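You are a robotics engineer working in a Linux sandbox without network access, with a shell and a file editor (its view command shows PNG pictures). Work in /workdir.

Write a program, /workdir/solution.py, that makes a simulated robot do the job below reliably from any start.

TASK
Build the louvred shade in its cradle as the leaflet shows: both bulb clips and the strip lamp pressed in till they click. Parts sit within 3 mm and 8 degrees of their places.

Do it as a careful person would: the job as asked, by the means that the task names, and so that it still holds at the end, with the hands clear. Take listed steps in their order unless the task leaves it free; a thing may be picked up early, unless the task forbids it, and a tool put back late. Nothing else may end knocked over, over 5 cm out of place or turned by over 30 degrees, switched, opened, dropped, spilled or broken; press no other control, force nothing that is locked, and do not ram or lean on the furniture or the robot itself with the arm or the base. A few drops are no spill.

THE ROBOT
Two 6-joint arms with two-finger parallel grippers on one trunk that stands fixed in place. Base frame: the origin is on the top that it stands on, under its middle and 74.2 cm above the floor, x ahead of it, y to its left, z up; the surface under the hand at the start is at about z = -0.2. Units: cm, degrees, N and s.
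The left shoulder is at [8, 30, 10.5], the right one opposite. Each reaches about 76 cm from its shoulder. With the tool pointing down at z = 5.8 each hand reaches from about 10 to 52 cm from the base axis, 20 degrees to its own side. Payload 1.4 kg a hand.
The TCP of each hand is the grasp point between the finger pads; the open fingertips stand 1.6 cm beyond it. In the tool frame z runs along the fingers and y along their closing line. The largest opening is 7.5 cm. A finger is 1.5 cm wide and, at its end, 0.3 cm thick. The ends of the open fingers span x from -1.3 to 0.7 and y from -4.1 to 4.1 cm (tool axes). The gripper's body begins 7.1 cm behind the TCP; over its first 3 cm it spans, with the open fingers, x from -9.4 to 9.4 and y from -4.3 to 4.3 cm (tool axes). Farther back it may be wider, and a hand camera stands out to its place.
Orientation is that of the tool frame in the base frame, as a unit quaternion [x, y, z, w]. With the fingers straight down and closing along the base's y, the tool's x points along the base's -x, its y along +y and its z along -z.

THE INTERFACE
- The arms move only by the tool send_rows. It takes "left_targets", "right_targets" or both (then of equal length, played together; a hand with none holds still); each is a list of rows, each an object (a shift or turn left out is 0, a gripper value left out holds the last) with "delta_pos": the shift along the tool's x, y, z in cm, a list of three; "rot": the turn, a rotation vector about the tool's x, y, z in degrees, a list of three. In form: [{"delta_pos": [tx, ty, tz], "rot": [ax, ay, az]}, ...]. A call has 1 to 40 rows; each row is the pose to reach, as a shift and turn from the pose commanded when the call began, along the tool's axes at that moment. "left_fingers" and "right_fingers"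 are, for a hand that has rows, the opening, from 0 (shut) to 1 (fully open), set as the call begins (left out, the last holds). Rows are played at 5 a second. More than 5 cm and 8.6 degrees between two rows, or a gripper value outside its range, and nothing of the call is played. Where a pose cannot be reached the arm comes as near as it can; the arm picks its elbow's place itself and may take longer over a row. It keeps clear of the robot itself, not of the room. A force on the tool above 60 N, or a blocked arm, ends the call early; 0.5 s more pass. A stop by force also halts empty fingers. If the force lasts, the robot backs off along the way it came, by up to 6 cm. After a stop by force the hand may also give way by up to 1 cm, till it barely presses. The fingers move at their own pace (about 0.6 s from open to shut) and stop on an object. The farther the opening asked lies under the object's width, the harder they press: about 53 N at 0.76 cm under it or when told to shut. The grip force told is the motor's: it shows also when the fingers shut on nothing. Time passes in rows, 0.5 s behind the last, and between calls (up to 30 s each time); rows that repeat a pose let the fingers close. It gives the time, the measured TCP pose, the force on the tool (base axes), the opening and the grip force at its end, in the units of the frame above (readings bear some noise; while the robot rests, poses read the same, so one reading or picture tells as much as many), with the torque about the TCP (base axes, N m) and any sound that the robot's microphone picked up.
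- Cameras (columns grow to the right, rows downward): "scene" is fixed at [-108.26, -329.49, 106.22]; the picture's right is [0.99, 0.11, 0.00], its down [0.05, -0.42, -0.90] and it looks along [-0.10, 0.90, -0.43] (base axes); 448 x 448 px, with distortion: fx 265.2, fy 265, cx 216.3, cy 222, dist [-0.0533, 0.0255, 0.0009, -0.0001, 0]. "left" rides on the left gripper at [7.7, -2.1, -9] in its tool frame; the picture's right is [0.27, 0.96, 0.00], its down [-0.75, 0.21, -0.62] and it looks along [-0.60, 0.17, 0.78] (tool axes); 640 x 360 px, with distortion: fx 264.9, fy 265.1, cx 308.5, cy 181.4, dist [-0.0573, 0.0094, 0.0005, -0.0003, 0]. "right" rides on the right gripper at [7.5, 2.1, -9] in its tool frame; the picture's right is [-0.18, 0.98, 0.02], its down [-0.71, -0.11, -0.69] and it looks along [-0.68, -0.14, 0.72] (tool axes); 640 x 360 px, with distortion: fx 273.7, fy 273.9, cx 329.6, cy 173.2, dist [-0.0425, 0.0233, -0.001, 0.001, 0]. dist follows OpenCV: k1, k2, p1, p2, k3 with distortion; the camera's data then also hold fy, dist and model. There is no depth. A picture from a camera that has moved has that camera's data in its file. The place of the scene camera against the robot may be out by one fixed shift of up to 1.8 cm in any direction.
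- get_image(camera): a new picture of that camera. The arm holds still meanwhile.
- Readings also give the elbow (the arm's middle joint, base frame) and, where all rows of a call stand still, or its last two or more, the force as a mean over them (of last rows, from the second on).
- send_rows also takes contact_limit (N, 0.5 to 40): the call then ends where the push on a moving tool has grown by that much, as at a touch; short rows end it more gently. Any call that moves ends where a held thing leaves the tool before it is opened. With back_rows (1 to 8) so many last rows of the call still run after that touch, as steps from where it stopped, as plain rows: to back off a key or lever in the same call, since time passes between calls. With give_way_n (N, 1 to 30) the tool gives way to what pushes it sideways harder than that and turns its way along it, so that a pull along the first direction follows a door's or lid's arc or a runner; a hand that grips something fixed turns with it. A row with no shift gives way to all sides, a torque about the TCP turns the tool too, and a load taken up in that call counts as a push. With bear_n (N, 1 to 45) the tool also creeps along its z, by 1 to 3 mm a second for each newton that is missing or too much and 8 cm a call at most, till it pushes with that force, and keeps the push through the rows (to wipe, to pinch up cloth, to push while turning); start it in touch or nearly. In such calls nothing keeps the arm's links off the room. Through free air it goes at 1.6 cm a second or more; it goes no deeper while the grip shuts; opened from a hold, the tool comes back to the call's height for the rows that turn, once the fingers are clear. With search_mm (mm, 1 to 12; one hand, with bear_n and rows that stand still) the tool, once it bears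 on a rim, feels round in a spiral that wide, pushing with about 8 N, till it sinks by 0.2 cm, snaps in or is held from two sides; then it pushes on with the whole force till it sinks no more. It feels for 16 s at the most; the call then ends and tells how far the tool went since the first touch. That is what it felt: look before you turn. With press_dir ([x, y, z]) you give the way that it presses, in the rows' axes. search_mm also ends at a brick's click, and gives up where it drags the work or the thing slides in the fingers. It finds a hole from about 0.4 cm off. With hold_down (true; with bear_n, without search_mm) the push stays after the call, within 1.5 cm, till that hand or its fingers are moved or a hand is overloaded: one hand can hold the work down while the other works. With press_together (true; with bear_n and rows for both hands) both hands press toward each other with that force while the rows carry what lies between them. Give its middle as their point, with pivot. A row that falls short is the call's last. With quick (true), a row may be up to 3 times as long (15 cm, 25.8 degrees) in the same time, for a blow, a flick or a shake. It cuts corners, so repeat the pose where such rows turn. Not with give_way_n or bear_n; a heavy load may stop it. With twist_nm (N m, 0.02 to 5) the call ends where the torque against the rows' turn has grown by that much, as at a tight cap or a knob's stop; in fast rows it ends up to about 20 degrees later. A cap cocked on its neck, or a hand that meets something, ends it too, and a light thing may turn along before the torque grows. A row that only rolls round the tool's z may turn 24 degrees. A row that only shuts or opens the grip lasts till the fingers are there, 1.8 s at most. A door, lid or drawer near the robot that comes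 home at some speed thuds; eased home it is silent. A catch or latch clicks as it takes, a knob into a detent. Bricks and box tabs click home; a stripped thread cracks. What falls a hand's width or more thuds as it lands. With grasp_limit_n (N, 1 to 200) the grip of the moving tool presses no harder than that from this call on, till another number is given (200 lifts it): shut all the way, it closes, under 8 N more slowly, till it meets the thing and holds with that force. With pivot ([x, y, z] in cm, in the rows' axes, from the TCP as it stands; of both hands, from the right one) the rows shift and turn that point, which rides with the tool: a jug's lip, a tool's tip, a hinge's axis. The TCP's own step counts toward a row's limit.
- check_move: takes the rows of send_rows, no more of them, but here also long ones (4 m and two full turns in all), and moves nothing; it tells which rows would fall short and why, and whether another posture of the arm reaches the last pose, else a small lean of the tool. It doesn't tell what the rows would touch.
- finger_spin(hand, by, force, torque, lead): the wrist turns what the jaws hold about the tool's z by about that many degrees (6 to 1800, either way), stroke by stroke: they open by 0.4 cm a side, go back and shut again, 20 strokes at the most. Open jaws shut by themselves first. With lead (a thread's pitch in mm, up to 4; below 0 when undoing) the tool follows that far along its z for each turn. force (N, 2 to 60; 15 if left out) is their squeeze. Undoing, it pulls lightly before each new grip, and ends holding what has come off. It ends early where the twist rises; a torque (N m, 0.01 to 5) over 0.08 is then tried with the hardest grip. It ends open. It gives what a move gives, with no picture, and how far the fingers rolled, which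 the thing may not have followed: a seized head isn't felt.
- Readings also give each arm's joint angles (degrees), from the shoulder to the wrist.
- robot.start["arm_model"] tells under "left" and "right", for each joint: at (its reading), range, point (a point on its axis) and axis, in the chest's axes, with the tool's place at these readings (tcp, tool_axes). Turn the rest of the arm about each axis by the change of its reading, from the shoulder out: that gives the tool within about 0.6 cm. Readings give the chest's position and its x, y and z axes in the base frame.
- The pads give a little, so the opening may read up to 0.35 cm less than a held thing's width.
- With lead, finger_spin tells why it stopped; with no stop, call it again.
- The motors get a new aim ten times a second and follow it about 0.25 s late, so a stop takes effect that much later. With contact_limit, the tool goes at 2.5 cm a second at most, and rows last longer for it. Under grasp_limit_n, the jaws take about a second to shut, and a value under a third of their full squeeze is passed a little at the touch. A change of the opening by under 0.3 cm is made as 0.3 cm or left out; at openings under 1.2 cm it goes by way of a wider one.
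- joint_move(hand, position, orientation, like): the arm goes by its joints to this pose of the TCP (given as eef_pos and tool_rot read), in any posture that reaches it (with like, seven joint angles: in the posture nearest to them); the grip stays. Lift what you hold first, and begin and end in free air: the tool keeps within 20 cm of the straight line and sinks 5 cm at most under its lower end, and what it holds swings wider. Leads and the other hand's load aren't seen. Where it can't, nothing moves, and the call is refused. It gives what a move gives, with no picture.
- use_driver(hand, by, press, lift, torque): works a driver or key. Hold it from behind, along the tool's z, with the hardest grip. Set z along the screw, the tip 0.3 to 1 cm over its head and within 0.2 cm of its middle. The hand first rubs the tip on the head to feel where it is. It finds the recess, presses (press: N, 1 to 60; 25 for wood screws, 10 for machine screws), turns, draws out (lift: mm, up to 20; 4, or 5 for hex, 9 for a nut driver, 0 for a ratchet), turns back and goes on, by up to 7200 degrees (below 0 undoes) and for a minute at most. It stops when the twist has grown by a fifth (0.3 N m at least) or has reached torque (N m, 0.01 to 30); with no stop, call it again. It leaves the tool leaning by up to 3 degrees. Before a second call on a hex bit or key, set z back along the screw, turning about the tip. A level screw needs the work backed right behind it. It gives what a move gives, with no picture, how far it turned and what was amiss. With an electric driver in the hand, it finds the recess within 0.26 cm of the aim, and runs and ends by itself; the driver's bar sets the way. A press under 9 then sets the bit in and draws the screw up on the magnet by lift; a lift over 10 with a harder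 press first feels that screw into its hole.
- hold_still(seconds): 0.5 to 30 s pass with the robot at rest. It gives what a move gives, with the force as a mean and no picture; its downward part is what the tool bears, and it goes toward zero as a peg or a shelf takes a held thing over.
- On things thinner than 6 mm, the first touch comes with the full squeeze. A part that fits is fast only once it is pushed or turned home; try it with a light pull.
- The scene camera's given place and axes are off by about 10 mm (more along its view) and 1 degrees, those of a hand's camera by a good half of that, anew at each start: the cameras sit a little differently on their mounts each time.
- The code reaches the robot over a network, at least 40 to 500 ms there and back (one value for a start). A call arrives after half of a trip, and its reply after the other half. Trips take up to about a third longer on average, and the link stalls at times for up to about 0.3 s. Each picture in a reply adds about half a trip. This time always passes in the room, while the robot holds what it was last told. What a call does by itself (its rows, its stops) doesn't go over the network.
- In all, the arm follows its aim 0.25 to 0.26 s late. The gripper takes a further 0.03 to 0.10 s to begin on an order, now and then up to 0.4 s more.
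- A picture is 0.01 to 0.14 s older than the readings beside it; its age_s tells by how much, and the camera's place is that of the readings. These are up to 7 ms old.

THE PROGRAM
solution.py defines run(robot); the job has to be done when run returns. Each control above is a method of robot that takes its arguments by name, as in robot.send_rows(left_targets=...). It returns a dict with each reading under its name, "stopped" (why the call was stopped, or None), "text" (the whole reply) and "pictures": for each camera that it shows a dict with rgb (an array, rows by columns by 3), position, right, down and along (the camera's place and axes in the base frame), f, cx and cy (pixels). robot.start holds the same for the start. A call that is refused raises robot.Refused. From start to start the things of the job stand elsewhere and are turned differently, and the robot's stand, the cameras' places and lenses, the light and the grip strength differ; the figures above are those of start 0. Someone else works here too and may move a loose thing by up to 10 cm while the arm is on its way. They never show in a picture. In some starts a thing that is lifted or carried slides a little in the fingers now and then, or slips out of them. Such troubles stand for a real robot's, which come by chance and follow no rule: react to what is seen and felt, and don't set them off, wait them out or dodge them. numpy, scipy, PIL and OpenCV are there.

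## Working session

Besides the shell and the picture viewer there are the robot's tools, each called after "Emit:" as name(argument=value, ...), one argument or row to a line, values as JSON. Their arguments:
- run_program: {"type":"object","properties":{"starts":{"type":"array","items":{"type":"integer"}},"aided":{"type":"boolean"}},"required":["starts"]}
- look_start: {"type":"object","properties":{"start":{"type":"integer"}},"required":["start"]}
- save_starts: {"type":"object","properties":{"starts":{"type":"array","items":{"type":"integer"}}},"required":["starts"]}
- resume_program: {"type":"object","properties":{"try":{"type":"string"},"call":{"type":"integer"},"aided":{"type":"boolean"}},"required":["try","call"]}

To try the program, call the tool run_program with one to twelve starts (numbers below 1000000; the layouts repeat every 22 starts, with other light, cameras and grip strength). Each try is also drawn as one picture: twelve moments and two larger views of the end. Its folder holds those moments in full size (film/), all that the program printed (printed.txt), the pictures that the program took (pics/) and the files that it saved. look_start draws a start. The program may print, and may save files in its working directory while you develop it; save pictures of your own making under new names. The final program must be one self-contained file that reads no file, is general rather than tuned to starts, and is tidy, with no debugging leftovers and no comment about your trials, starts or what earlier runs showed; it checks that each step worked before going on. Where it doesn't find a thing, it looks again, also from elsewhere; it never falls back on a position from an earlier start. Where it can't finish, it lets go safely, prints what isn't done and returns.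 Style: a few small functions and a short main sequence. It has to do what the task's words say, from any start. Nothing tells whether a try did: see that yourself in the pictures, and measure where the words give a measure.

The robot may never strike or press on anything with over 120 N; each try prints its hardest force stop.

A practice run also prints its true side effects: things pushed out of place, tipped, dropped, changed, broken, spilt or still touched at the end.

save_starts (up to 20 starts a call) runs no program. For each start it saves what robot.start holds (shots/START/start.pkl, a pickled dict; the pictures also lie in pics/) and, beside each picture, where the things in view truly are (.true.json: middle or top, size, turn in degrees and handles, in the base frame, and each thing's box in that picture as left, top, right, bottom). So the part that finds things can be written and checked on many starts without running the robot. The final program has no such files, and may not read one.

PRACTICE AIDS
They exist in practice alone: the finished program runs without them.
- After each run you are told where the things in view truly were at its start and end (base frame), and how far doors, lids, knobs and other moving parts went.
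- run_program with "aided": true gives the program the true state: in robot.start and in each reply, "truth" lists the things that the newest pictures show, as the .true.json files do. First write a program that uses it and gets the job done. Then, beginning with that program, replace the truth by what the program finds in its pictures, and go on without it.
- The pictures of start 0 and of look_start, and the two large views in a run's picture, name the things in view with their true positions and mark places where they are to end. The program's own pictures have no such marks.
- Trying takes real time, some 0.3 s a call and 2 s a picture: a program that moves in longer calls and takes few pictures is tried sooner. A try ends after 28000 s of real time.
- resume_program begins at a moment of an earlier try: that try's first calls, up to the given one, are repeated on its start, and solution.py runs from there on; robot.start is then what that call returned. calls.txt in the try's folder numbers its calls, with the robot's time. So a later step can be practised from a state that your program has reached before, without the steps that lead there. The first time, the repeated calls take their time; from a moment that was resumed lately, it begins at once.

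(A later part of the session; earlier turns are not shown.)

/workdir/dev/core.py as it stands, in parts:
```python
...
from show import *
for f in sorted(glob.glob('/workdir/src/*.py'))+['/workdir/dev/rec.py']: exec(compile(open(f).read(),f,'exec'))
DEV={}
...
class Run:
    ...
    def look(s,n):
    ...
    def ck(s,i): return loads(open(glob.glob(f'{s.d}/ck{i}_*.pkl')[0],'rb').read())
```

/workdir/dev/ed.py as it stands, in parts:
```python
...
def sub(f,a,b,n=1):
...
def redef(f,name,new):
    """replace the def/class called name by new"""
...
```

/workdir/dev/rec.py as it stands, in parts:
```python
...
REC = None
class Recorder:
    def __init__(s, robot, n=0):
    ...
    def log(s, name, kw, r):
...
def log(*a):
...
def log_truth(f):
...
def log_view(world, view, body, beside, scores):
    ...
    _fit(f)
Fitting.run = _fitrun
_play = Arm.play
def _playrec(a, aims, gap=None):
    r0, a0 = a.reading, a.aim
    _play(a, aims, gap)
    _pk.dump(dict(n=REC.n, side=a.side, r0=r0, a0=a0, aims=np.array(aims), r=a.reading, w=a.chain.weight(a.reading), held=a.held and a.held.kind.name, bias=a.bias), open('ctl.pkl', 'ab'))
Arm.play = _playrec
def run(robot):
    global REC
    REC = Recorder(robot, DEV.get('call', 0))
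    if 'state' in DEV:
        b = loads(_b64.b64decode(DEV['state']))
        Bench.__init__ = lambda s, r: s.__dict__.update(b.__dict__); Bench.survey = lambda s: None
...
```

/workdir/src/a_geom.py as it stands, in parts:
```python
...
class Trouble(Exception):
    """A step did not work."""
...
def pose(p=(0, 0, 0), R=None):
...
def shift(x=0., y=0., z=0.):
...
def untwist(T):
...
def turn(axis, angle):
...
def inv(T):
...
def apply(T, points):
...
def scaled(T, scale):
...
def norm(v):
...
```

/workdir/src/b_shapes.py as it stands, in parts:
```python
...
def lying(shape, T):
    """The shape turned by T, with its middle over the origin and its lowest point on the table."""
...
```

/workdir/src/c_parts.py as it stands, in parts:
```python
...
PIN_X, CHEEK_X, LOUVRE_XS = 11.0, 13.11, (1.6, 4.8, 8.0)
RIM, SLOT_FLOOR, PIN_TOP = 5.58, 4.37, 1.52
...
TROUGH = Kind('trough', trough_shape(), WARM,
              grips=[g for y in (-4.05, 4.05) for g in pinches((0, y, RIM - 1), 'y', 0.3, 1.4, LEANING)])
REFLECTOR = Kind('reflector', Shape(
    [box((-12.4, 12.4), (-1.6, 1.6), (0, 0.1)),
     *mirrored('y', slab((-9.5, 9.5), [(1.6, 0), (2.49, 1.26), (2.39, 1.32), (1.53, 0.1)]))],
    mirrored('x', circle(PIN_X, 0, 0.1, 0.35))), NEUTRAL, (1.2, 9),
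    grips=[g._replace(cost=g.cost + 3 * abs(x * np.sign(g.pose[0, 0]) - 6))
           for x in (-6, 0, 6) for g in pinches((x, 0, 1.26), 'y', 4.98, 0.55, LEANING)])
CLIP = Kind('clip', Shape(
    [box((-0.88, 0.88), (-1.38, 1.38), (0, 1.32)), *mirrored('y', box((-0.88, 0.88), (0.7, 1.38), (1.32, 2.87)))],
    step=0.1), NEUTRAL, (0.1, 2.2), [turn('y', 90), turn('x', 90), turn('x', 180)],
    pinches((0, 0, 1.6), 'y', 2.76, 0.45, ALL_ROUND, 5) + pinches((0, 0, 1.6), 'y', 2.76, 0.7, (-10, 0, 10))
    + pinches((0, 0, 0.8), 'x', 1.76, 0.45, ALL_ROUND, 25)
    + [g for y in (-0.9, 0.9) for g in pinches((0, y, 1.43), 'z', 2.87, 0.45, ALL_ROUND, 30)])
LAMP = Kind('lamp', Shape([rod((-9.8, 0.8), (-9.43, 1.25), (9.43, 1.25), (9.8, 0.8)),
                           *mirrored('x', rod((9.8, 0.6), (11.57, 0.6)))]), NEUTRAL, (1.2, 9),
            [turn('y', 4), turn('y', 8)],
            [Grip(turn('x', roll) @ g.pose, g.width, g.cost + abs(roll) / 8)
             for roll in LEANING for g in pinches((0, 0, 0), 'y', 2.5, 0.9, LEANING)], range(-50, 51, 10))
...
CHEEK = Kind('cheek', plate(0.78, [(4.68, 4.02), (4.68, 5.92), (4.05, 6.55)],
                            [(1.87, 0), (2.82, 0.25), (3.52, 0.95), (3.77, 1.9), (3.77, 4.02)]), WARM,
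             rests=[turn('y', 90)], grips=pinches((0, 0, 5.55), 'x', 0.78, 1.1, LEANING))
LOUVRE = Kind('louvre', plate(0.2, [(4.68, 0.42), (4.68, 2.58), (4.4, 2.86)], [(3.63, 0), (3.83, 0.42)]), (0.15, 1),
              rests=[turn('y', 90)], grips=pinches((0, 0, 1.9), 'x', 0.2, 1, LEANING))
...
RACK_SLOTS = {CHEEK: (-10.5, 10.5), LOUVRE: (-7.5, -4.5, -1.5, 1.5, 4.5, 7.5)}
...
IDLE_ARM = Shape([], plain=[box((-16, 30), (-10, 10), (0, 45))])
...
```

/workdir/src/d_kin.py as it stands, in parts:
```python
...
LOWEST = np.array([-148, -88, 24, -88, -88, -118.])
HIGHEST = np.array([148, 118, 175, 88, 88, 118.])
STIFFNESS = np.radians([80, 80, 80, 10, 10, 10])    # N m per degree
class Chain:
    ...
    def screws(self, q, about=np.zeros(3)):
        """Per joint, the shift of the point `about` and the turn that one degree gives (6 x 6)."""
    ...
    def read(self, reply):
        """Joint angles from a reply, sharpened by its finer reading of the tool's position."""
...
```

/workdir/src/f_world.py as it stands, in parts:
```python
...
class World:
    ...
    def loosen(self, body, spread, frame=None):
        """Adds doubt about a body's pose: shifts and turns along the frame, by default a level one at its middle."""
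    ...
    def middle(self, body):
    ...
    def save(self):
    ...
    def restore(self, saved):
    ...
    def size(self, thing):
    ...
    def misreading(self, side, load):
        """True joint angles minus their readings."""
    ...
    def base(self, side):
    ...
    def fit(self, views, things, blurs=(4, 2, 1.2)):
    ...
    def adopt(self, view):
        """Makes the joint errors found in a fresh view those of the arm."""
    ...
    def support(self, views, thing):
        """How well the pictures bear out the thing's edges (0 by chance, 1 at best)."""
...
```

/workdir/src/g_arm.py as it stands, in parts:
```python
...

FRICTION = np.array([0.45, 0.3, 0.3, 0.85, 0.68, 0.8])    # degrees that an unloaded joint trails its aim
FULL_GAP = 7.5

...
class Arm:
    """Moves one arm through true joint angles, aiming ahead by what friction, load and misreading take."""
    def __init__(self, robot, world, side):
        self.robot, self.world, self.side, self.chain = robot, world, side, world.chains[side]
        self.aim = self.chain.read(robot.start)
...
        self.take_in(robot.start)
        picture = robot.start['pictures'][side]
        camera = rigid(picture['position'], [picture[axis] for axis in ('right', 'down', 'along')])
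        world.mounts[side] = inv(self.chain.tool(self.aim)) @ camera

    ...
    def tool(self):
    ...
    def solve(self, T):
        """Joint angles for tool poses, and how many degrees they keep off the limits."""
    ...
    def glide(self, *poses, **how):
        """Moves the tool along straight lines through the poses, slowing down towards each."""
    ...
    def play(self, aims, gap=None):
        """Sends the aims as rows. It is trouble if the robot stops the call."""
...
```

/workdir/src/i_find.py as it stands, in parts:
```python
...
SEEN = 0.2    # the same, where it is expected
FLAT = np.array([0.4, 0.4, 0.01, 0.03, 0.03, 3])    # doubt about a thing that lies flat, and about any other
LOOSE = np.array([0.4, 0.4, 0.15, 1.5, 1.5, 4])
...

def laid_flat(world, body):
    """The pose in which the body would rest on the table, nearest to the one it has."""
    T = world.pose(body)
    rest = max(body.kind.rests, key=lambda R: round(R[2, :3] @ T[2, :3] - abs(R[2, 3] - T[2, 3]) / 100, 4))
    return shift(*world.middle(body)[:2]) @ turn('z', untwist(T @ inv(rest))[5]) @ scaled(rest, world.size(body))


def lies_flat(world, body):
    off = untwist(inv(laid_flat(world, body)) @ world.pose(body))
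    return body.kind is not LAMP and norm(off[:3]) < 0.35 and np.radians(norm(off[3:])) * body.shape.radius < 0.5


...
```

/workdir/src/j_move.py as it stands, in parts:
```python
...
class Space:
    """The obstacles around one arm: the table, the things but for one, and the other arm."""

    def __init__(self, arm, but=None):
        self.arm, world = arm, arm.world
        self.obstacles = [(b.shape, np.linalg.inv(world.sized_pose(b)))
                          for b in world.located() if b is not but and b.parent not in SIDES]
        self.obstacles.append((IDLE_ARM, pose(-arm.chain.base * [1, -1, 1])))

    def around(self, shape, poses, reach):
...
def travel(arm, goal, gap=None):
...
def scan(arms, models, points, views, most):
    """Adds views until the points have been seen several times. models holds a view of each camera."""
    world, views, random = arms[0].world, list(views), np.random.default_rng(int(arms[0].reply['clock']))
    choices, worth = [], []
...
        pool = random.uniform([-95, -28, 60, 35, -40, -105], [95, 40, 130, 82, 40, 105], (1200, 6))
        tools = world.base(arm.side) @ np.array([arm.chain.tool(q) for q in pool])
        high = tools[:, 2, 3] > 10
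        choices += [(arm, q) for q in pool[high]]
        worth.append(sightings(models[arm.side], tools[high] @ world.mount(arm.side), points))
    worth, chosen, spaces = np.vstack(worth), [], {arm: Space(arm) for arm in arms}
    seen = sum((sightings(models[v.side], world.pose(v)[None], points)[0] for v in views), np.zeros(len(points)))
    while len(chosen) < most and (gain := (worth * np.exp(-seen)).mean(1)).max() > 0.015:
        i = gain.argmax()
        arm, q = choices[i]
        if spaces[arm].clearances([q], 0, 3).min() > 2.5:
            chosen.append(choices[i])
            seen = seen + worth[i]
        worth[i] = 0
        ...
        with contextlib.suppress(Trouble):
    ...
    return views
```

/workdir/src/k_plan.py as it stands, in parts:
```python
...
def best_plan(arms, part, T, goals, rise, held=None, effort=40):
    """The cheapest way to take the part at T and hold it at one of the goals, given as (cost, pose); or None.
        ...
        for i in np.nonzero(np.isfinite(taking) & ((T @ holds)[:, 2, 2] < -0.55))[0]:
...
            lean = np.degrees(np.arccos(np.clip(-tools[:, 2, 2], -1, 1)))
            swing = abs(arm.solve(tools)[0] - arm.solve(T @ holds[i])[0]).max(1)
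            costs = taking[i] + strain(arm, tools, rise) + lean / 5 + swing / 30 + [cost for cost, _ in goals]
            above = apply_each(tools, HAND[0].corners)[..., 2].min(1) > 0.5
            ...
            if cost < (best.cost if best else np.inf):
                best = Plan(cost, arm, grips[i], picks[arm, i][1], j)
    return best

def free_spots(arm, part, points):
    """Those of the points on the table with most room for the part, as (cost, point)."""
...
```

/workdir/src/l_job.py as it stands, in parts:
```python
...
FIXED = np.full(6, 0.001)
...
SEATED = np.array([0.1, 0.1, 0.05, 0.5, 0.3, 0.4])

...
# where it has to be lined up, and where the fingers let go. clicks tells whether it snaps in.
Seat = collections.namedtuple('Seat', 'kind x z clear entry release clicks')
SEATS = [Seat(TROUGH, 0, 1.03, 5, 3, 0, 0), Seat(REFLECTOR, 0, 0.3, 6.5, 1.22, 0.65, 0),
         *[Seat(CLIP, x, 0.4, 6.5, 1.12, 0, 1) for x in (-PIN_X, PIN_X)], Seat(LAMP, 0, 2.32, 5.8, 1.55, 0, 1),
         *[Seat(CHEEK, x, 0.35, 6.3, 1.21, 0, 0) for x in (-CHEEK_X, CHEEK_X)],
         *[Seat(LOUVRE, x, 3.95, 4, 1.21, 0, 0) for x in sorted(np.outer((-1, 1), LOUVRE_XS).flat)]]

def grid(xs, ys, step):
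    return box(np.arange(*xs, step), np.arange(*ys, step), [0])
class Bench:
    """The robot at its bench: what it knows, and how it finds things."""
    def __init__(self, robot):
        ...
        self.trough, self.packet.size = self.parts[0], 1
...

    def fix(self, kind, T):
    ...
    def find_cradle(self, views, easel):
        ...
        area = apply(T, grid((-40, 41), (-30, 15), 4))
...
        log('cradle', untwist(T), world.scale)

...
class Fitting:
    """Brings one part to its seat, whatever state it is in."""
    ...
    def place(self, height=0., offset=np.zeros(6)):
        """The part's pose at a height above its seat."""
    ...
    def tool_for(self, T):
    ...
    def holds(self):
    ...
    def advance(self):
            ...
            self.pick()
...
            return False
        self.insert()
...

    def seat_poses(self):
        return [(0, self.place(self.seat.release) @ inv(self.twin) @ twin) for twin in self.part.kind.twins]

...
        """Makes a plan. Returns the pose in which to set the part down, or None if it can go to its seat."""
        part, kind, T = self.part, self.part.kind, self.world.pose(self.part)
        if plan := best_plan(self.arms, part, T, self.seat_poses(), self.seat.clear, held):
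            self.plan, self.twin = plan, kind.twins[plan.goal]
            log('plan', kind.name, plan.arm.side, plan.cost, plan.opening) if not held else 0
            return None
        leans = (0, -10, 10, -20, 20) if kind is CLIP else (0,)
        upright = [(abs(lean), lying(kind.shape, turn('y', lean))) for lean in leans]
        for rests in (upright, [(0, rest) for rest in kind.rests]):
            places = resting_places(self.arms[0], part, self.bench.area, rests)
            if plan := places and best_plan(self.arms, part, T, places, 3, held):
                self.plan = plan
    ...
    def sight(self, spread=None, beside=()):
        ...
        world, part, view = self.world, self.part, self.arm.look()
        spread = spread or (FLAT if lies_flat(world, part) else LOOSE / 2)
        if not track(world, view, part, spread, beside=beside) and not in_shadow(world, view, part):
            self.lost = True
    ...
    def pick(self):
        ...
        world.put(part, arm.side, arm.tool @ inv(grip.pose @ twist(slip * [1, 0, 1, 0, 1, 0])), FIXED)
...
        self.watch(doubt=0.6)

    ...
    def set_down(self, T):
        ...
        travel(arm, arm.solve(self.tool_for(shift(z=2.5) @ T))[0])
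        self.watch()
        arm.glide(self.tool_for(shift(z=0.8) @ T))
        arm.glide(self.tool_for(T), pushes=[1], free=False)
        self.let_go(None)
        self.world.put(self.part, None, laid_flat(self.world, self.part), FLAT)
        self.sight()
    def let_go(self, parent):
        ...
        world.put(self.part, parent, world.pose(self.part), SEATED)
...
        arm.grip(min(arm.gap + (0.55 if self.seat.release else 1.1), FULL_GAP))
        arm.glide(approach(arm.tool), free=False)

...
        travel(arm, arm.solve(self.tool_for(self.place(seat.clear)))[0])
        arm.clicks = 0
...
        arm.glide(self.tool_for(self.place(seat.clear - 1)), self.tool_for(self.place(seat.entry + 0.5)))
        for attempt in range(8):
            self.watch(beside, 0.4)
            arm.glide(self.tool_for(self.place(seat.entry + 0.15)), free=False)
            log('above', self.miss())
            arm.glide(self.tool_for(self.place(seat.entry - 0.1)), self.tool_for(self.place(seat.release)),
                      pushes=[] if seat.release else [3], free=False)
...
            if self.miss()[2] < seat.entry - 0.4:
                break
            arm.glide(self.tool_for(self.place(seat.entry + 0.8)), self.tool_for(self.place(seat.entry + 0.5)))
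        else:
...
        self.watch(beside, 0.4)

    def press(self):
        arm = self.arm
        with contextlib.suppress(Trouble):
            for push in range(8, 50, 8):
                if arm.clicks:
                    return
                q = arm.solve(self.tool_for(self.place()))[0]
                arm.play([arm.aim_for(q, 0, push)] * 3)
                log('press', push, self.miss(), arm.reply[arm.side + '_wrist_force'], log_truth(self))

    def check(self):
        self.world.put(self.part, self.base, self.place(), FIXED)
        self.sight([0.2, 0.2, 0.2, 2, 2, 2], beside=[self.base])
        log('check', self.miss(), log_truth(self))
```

```bash
cd /workdir && grep -B4 -A8 "left the tool" runs/013_start5/log.txt | cut -c1-120 | head -16; python - <<'E'
exec(open('/workdir/dev/ed.py').read())
sub('g','''FRICTION = np.array([0.45, 0.3, 0.3, 0.85, 0.68, 0.8])    # degrees that an unloaded joint trails its aim
''','''# Why joints trail their aims: the friction and the bias of each (degrees), friction per unit of torque,
# the share of the arm's weight that the motors misjudge, and the load in the hand (N).
LAG_MEAN = np.r_[0.4, 0.25, 0.3, 0.7, 0.68, 0.8, [0] * 6, 0.195, -0.045, 0]
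LAG_SPREAD = np.r_[[0.12] * 6, [0.1] * 6, 0.04, 0.03, 0]
LAG_DRIFT = np.r_[[0.01] * 6, [0.025] * 6, 0, 0, 0]
''')
sub('g','''        self.bias, self.white, self.clicks = np.zeros(6), 1, 0
''','''        self.lag, self.lag_doubt = LAG_MEAN.copy(), np.diag(LAG_SPREAD ** 2)
        self.white, self.clicks = 1, 0
''')
redef('g','aim_for','''
    def trailing(self, q, way, push=0):
        """How far each joint (rows) trails its aim per unit of each cause, when it slides in the sense `way`."""
        weight = self.chain.weight(q)
        lever = np.degrees(self.chain.screws(q, self.chain.tool(q)[:3, 3])[2]) / 100
        torques = np.c_[way * abs(weight + (push - self.lag[-1]) * lever), weight, lever]
        return np.c_[np.diag(way), np.eye(6), torques / STIFFNESS[:, None]]

    def aim_for(self, q, way, push=0):
        """What to command so that the joints slide to q in the sense `way`, bearing down with push (N)."""
        causes = self.trailing(q, way, push)
        lead = causes @ self.lag - causes[:, -1] * push
        aim = q - self.world.misreading(self.side, STIFFNESS * (causes[:, -2] - lead)) + lead
        return np.clip(aim, LOWEST - 1.5, HIGHEST + 1.5)

    def learn(self, way):
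        causes = self.trailing(self.q, way)
        miss = self.aim - self.reading - causes @ self.lag
        noise = np.where(abs(way) == 1, 0.12 ** 2 + miss ** 2 / 4, 1e6)
        gain = np.linalg.solve(causes @ self.lag_doubt @ causes.T + np.diag(noise), causes @ self.lag_doubt).T
        self.lag = self.lag + gain @ miss
        self.lag_doubt = self.lag_doubt - gain @ causes @ self.lag_doubt + np.diag(LAG_DRIFT ** 2)

    def expect_load(self, newtons):
        self.lag[-1], self.lag_doubt[-1], self.lag_doubt[:, -1] = newtons, 0, 0
        self.lag_doubt[-1, -1] = newtons
''')
redef('g','follow','''
    def follow(self, path, push=0, gap=None, free=True):
        """Passes through the joint angles of path, eases to a halt and bears down with push."""
        path, way, aims = [self.q, *path], np.zeros(6), []
        while abs(path[-1] - path[-2]).max() > 1.5:
            step = path[-1] - path[-2]
            path.insert(-1, path[-1] - step * min(0.35, 7 / abs(step).max()))
        for last, q in zip(path, path[1:]):
            way = np.clip(way + (q - last) / 0.06, -1, 1)
            aims += [self.aim_for(at, way) for at in ([q] if aims else [last, q])]
        self.play(aims + [self.aim_for(q, way, push)] * 2, gap)
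        if free:
            self.learn(way)
''')
sub('dev/rec.py','bias=a.bias','bias=a.lag')
sub('dev/rec.py',"Fitting.run = _fitrun\n","""Fitting.run = _fitrun
_look, _survey, VIEWS = Arm.look, Bench.survey, []
def _lookrec(a):
    v = _look(a)
    if VIEWS is not None and 'state' not in DEV: VIEWS.append((REC.n, v))
    return v
def _surveyrec(b):
    global VIEWS
    _survey(b); _pk.dump([(n, v.side, v.postures, v.wobble) for n, v in VIEWS], open('survey.pkl', 'wb')); VIEWS = None
    for a in b.arms: log('lag', a.lag[:6].round(2).tolist(), a.lag[12:])
Arm.look, Bench.survey = _lookrec, _surveyrec
""")
# planning
sub('l',"        self.models, self.area = {}, grid((12, 56), (-50, 70), 4)\n","        self.models, self.area, self.spots = {}, grid((12, 56), (-50, 70), 4), None\n")
sub('l',"        self.area = area[area[:, 0] > 10]\n","        self.area, self.spots = area[area[:, 0] > 10], apply(T, grid((-33, 22), (-21, 5), 3))\n")
redef('l','seat_poses','''
    def goals(self, stage):
        """Where the part may go, as (cost, pose): into its seat (stage 0), upright on the table (1), or lying (2)."""
        kind = self.part.kind
        if stage == 0:
            return [(0, self.place(self.seat.release) @ inv(self.twin) @ twin) for twin in kind.twins]
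        leans = (-25, -20, -10, 0, 10, 20, 25) if kind is CLIP else (0,)
        rests = [(lean ** 2 / 30, lying(kind.shape, turn('y', lean))) for lean in leans]
        return resting_places(self.arms, self.part, self.bench.spots, rests if stage == 1 else [(0, R) for R in kind.rests])

    def way_from(self, T, stages, held=None):
        """The stage and plan of the first of the moves that bring the part from the pose T to its seat."""
        for stage in range(stages):
            goals = self.goals(stage)
            for _ in range(8):
                plan = goals and best_plan(self.arms, self.part, T, goals, 3 if stage else self.seat.clear, held)
                if not plan:
                    break
                if stage == 0 or self.way_from(laid_flat(self.world, self.part, plan.goal), stage):
                    return stage, plan
                goals = [(cost, G) for cost, G in goals if norm(untwist(inv(G) @ plan.goal) * [4, 4, 4, 1, 1, 1]) > 50]
''')
redef('l','decide','''
    def decide(self, held=None):
        """Makes a plan. Tells whether it leads straight to the seat."""
        way = self.way_from(self.world.pose(self.part), 3, held)
        if not way:
            raise Trouble('there is no way to grip it')
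        stage, self.plan = way
        if stage == 0:
            self.twin = self.twin @ inv(self.place(self.seat.release)) @ self.plan.goal
        log('plan', stage, self.arm.side, self.plan.cost, self.plan.opening, untwist(self.plan.goal), f'cpu {_tm.process_time():.0f}') if not held or stage else 0
        return stage == 0
''')
sub('l','''        rest = self.decide(self.plan)
        if rest is not None:
            self.set_down(rest)
''','''        if not self.decide(self.plan):
            self.set_down(self.plan.goal)
''')
sub('k',"picks[arm, i][1], j)","picks[arm, i][1], goals[j][1])")
redef('k','free_spots','''
def free_spots(space, part, points):
    """Those of the points on the table that are near the part and leave room for it, as (cost, point)."""
    room = space.around(CLIP.shape, np.array([pose(p) for p in points]), 7)
    cost = 2 * (7 - room) + norm(points - space.arm.world.middle(part)) / 6
    return [(cost[i], points[i]) for i in np.argsort(cost)[:40] if room[i] > min(part.shape.radius, 5)]
''')
redef('k','resting_places','''
def resting_places(arms, part, points, rests):
    """Poses, as (cost, pose), in which the part can be set down in one of the rests, given as (cost, pose)."""
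    space = Space(arms[0], but=part, alone=True)
    places = [(a + b, pose(point) @ turn('z', yaw) @ scaled(rest, space.arm.world.scale))
              for a, point in free_spots(space, part, points) for b, rest in rests for yaw in range(0, 360, 30)]
    if part.shape.radius < 5 or not places:
        return places
    room = space.around(part.shape, np.array([T for _, T in places]), 1)
    return [place for place, free in zip(places, room) if free >= 1]
''')
sub('j','def __init__(self, arm, but=None):','def __init__(self, arm, but=None, alone=False):')
sub('j',"        self.obstacles.append((IDLE_ARM","        if not alone:\n            self.obstacles.append((IDLE_ARM")
sub('k',"            tools = np.array([goal for _, goal in goals]) @ holds[i]\n","            tools = targets @ holds[i]\n")
sub('k',"swing / 30 + [cost for cost, _ in goals]","swing / 30 + fees")
sub('k',"    for arm in arms:\n        taking","    fees, targets = map(np.array, zip(*goals))\n    for arm in arms:\n        taking")
redef('i','laid_flat','''
def laid_flat(world, body, T):
    """The pose in which the body would come to rest on the table from the pose T."""
    rest = max(body.kind.rests, key=lambda R: R[2, :3] @ T[2, :3])
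    x, y, _ = apply(T, body.shape.middle * world.size(body))
    return shift(x, y) @ turn('z', untwist(T @ inv(rest))[5]) @ scaled(rest, world.size(body))
''')
sub('i','inv(laid_flat(world, body))','inv(laid_flat(world, body, world.pose(body)))')
sub('l','laid_flat(self.world, self.part), FLAT','laid_flat(self.world, self.part, self.world.pose(self.part)), FLAT')
sub('l',"pushes=[1]","push=1")
sub('l',"        arm.glide(shift(z=3) @ arm.tool)\n","        arm.expect_load(1)\n        arm.glide(shift(z=3) @ arm.tool)\n        log('load', arm.lag[-1])\n")
sub('l',"        arm.follow([arm.q], free=False)\n","        arm.expect_load(0)\n        arm.follow([arm.q], free=False)\n")
redef('i','track','''
def track(world, view, body, spreads, frame=None, beside=()):
    """Refits a body and those beside it to a fresh view. Tells whether the body is seen.

    It is taken to have shifted, by the small or the large one of the spreads, only if that fits clearly better.
    """
    start, results = world.save(), []
    for spread, blurs in zip((np.zeros(6), *spreads), ((4, 2, 1.2), (4, 2, 1.2), (12, 7, 4, 2, 1.2))):
        world.restore(start)
        world.loosen(body, spread, frame)
        world.fit([view], [body, *beside] if results or body.parent != view.side else beside, blurs)
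        world.adopt(view)
        results.append((world.support([view], body) - 0.04 * len(results), world.save()))
    score, state = max(results, key=lambda r: r[0])
    world.restore(state if score > SEEN else results[0][1] if beside else start)
    log_view(world, view, body, beside, [r[0] for r in results])
    return score > SEEN
''')
sub('l',"spread = spread or (FLAT if lies_flat(world, part) else LOOSE / 2)","spread = np.array(spread or (FLAT if lies_flat(world, part) else LOOSE / 2))")
sub('l',"track(world, view, part, spread, beside=beside)","track(world, view, part, (spread, 2 * spread), beside=beside)")
sub('l',"IN_HAND = np.array([0.2, 0.05, 0.2, 1, 3, 1])\n","IN_HAND = np.array([[0.1, 0.05, 0.02, 0.7, 1.5, 0.7], [0.4, 0.05, 0.25, 1, 8, 1]])    # z along the line of sight\n")
redef('l','watch','''
    def watch(self, beside=()):
        """Looks how the part sits in the fingers, and where the things beside it are."""
        log_before = inv(self.arm.tool) @ self.world.pose(self.part)
        if not self.holds():
            raise Trouble('it has slipped out')
        track(self.world, self.arm.look(), self.part, IN_HAND, self.arm.tool @ shift(z=0.7) @ turn('y', -33), beside)
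        log('in hand', untwist(inv(self.arm.tool) @ self.world.pose(self.part) @ inv(log_before)), self.miss() if beside else '')
''')
sub('l','self.watch(doubt=0.6)','self.watch()')
sub('l',"'kind x z clear entry release clicks'","'kind x z clear entry release clicks play'")
s=open(path('l')).read(); a=s.index('SEATS = ['); b=s.index('def grid')
open(path('l'),'w').write(s[:a]+'''SEATS = [Seat(TROUGH, 0, 1.03, 5, 2.6, 0, False, (0.3, 0.3, 1.5)),
         Seat(REFLECTOR, 0, 0.3, 6.5, 1.22, 0.65, False, (0.15, 0.15, 0.7)),
         *[Seat(CLIP, x, 0.4, 6.5, 1.12, 0, True, (0.13, 0.13, 3)) for x in (-PIN_X, PIN_X)],
         Seat(LAMP, 0, 2.35, 5.8, 1.55, 0, True, (0.25, 0.25, 1.2)),
         *[Seat(CHEEK, x, 0.4, 6.3, 1.2, 0, False, (0.08, 0.15, 1)) for x in (-CHEEK_X, CHEEK_X)],
         *[Seat(LOUVRE, x, 3.95, 4, 1.2, 0, False, (0.065, 0.2, 0.9)) for x in sorted(np.outer((-1, 1), LOUVRE_XS).flat)]]


'''+s[b:])
redef('l','insert','''
    def insert(self):
        arm, seat, beside = self.arm, self.seat, list({self.base, self.bench.cradle})
        travel(arm, arm.solve(self.tool_for(self.place(seat.clear)))[0])
        arm.clicks = 0
        if self.base is self.bench.trough:
            self.world.loosen(self.base, SEATED, self.world.pose(self.base))
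        self.watch(beside)
        arm.glide(self.tool_for(self.place(seat.clear - 1)), self.tool_for(self.place(seat.entry + 0.6)))
        for attempt in range(10):
            self.watch(beside)
            offset = np.zeros(6)
            offset[[0, 1, 5]] = np.sin(attempt * np.array([2.4, 1.5, 3.9])) * seat.play * min(attempt / 3, 1.5)
            if self.peck(offset):
                break
            arm.glide(self.tool_for(self.place(seat.entry + 0.6)))
        else:
            raise Trouble('it does not go in')
        height = self.miss()[2] - seat.release
        arm.glide(self.tool_for(self.place(seat.release, self.miss() * [1, 1, 0, 0, 0, 1])), push=0 if seat.release else 3, free=False)
        log('down', self.miss(), log_truth(self))
        if seat.clicks:
            self.press()
        self.watch(beside)

    def peck(self, offset):
        """Lines the part up with the wrist alone, then dips it with the shoulder alone. Tells whether it went in.

        Friction keeps the joints that have nothing to do exactly where they are.
        """
        arm, seat = self.arm, self.seat
        weight = 1 / np.array([*seat.play[:2], 0.05, 4, 4, seat.play[2]])
        for trial in range(12):
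            motions, need = self.motions(self.place(seat.entry, offset) @ inv(self.twin))
            left = need - motions[:, 1] * need[2] / motions[2, 1]
            if norm((left * weight)[[0, 1, 5]]) < 0.35 + trial / 30:
                break
            step = np.zeros(6)
            step[3:] = np.linalg.lstsq(motions[:, [1, 3, 4, 5]] * weight[:, None], need * weight, rcond=None)[0][1:]
            matters = abs(step) * norm(motions.T * weight)
            arm.follow([arm.q + np.clip(step, -3, 3) * (matters > min(0.2, 0.9 * matters.max()))], free=False)
        log('lined', trial, left, self.miss())
        arm.follow([arm.q + np.eye(6)[1] * (need[2] - depth) / motions[2, 1] for depth in (0, 0.3, 0.6)],
                   push=0 if seat.release else 1.5, free=False)
        log('peck', self.miss(), log_truth(self))
        return self.miss()[2] < (seat.entry - 0.36) * self.world.scale

    def motions(self, goal):
        """How the joints move the part, and how it has to move to the goal: at the height at which it enters."""
        level = shift(z=self.world.scale * (RIM - self.seat.z - self.seat.entry) * (self.part.kind in RACK_SLOTS))
        frame = inv(self.world.base(self.arm.side)) @ goal @ level
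        motions = np.kron(np.eye(2), frame[:3, :3].T) @ self.arm.chain.screws(self.arm.q, frame[:3, 3])
        return motions, -untwist(inv(goal @ level) @ self.world.pose(self.part) @ inv(self.twin) @ level)
''')
sub('l',"        height = self.miss()[2] - seat.release\n","")
sub('l',"arm.aim_for(q, 0, push)","arm.aim_for(q, np.zeros(6), push)")
E
cat > dev/t4.py <<'E'
exec(open('/workdir/dev/core.py').read())
for r in sys.argv[1:]:
    b=Run(r).ck(2); W=b.world; T=W.pose(b.bodies[0] if 0 else W.bodies[-1])@shift(x=-54)@turn('z',180); b.spots=apply(T, grid((-33, 22), (-21, 5), 3))
    for i in (2,3,4,5,6,7,12):
        f=Fitting(b,b.parts[i],SEATS[i]); t=time.time()
        try: f.decide()
        except Trouble as e: print(i,e)
E
python dev/t4.py 013_start0 013_start15 013_start5
```

```text
286   view clip [0.56 0.53 0.50] []
286 seen [0.03 0.01 -0.01 -0.0 -0.0 -0.1]
288   view clip [0.51 0.48 0.45] []
290 grip [-0.14 0.10 -0.02 0.0 -0.3 0.1] 2.81 2.82
291   TEXT stopped in row 6 (right hand): the held thing left the tool; the commanded pose is now the measured one
291 TROUBLE stopped in row 6 (right hand): the held thing left the tool; the commanded pose is now the measured one
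292 END cpu 35
plan 1 right 41.42 4.76 [19.77 -10.11 0.29 -20.9 12.1 118.6] cpu 1
plan 2 right 22.37 4.76 [19.38 -17.47 0.86 46.7 80.9 -46.7] cpu 2
plan 0 right 23.70 4.50 [37.09 -2.56 3.39 0.1 -0.0 93.5] cpu 2
plan 1 right 16.85 2.78 [22.89 -15.51 0.00 0.0 0.0 0.0] cpu 3
6 there is no way to grip it
plan 0 right 55.24 0.90 [36.61 5.21 4.95 0.0 0.1 -86.5] cpu 3
plan 0 right 46.31 0.90 [37.57 -10.33 4.93 0.1 -0.0 93.5] cpu 3
plan 1 right 42.89 4.76 [14.53 6.96 0.31 -15.7 15.7 89.0] cpu 3
plan 2 right 19.90 4.76 [16.52 -9.17 0.92 69.3 69.3 -69.3] cpu 5
plan 0 right 17.67 4.50 [31.72 -8.49 3.64 -8.2 -7.8 86.5] cpu 5
plan 0 right 25.14 2.78 [30.95 -22.17 1.60 0.2 -0.2 -93.2] cpu 5
plan 0 right 36.37 2.78 [32.50 5.20 1.60 0.2 -0.2 -93.2] cpu 5
plan 0 right 34.42 0.90 [31.23 -16.84 5.31 0.2 -0.2 -93.2] cpu 5
plan 0 right 45.71 0.90 [32.18 -0.13 5.31 -0.2 -0.2 86.8] cpu 5
plan 2 right 24.48 4.76 [22.26 -19.76 0.90 -46.7 80.9 46.7] cpu 6
plan 2 right 21.92 4.76 [22.75 -22.95 0.90 -69.3 69.3 69.3] cpu 7
plan 0 right 22.71 4.50 [38.63 -10.63 3.57 -0.2 -0.0 85.2] cpu 7
5 there is no way to grip it
plan 0 right 23.65 2.78 [37.51 -23.99 1.60 0.0 -0.2 -94.8] cpu 7
plan 0 right 53.57 0.90 [39.31 -2.48 5.19 0.0 -0.2 -94.8] cpu 7
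plan 0 right 40.57 0.90 [37.94 -18.78 5.22 0.0 -0.2 -94.8] cpu 7
```

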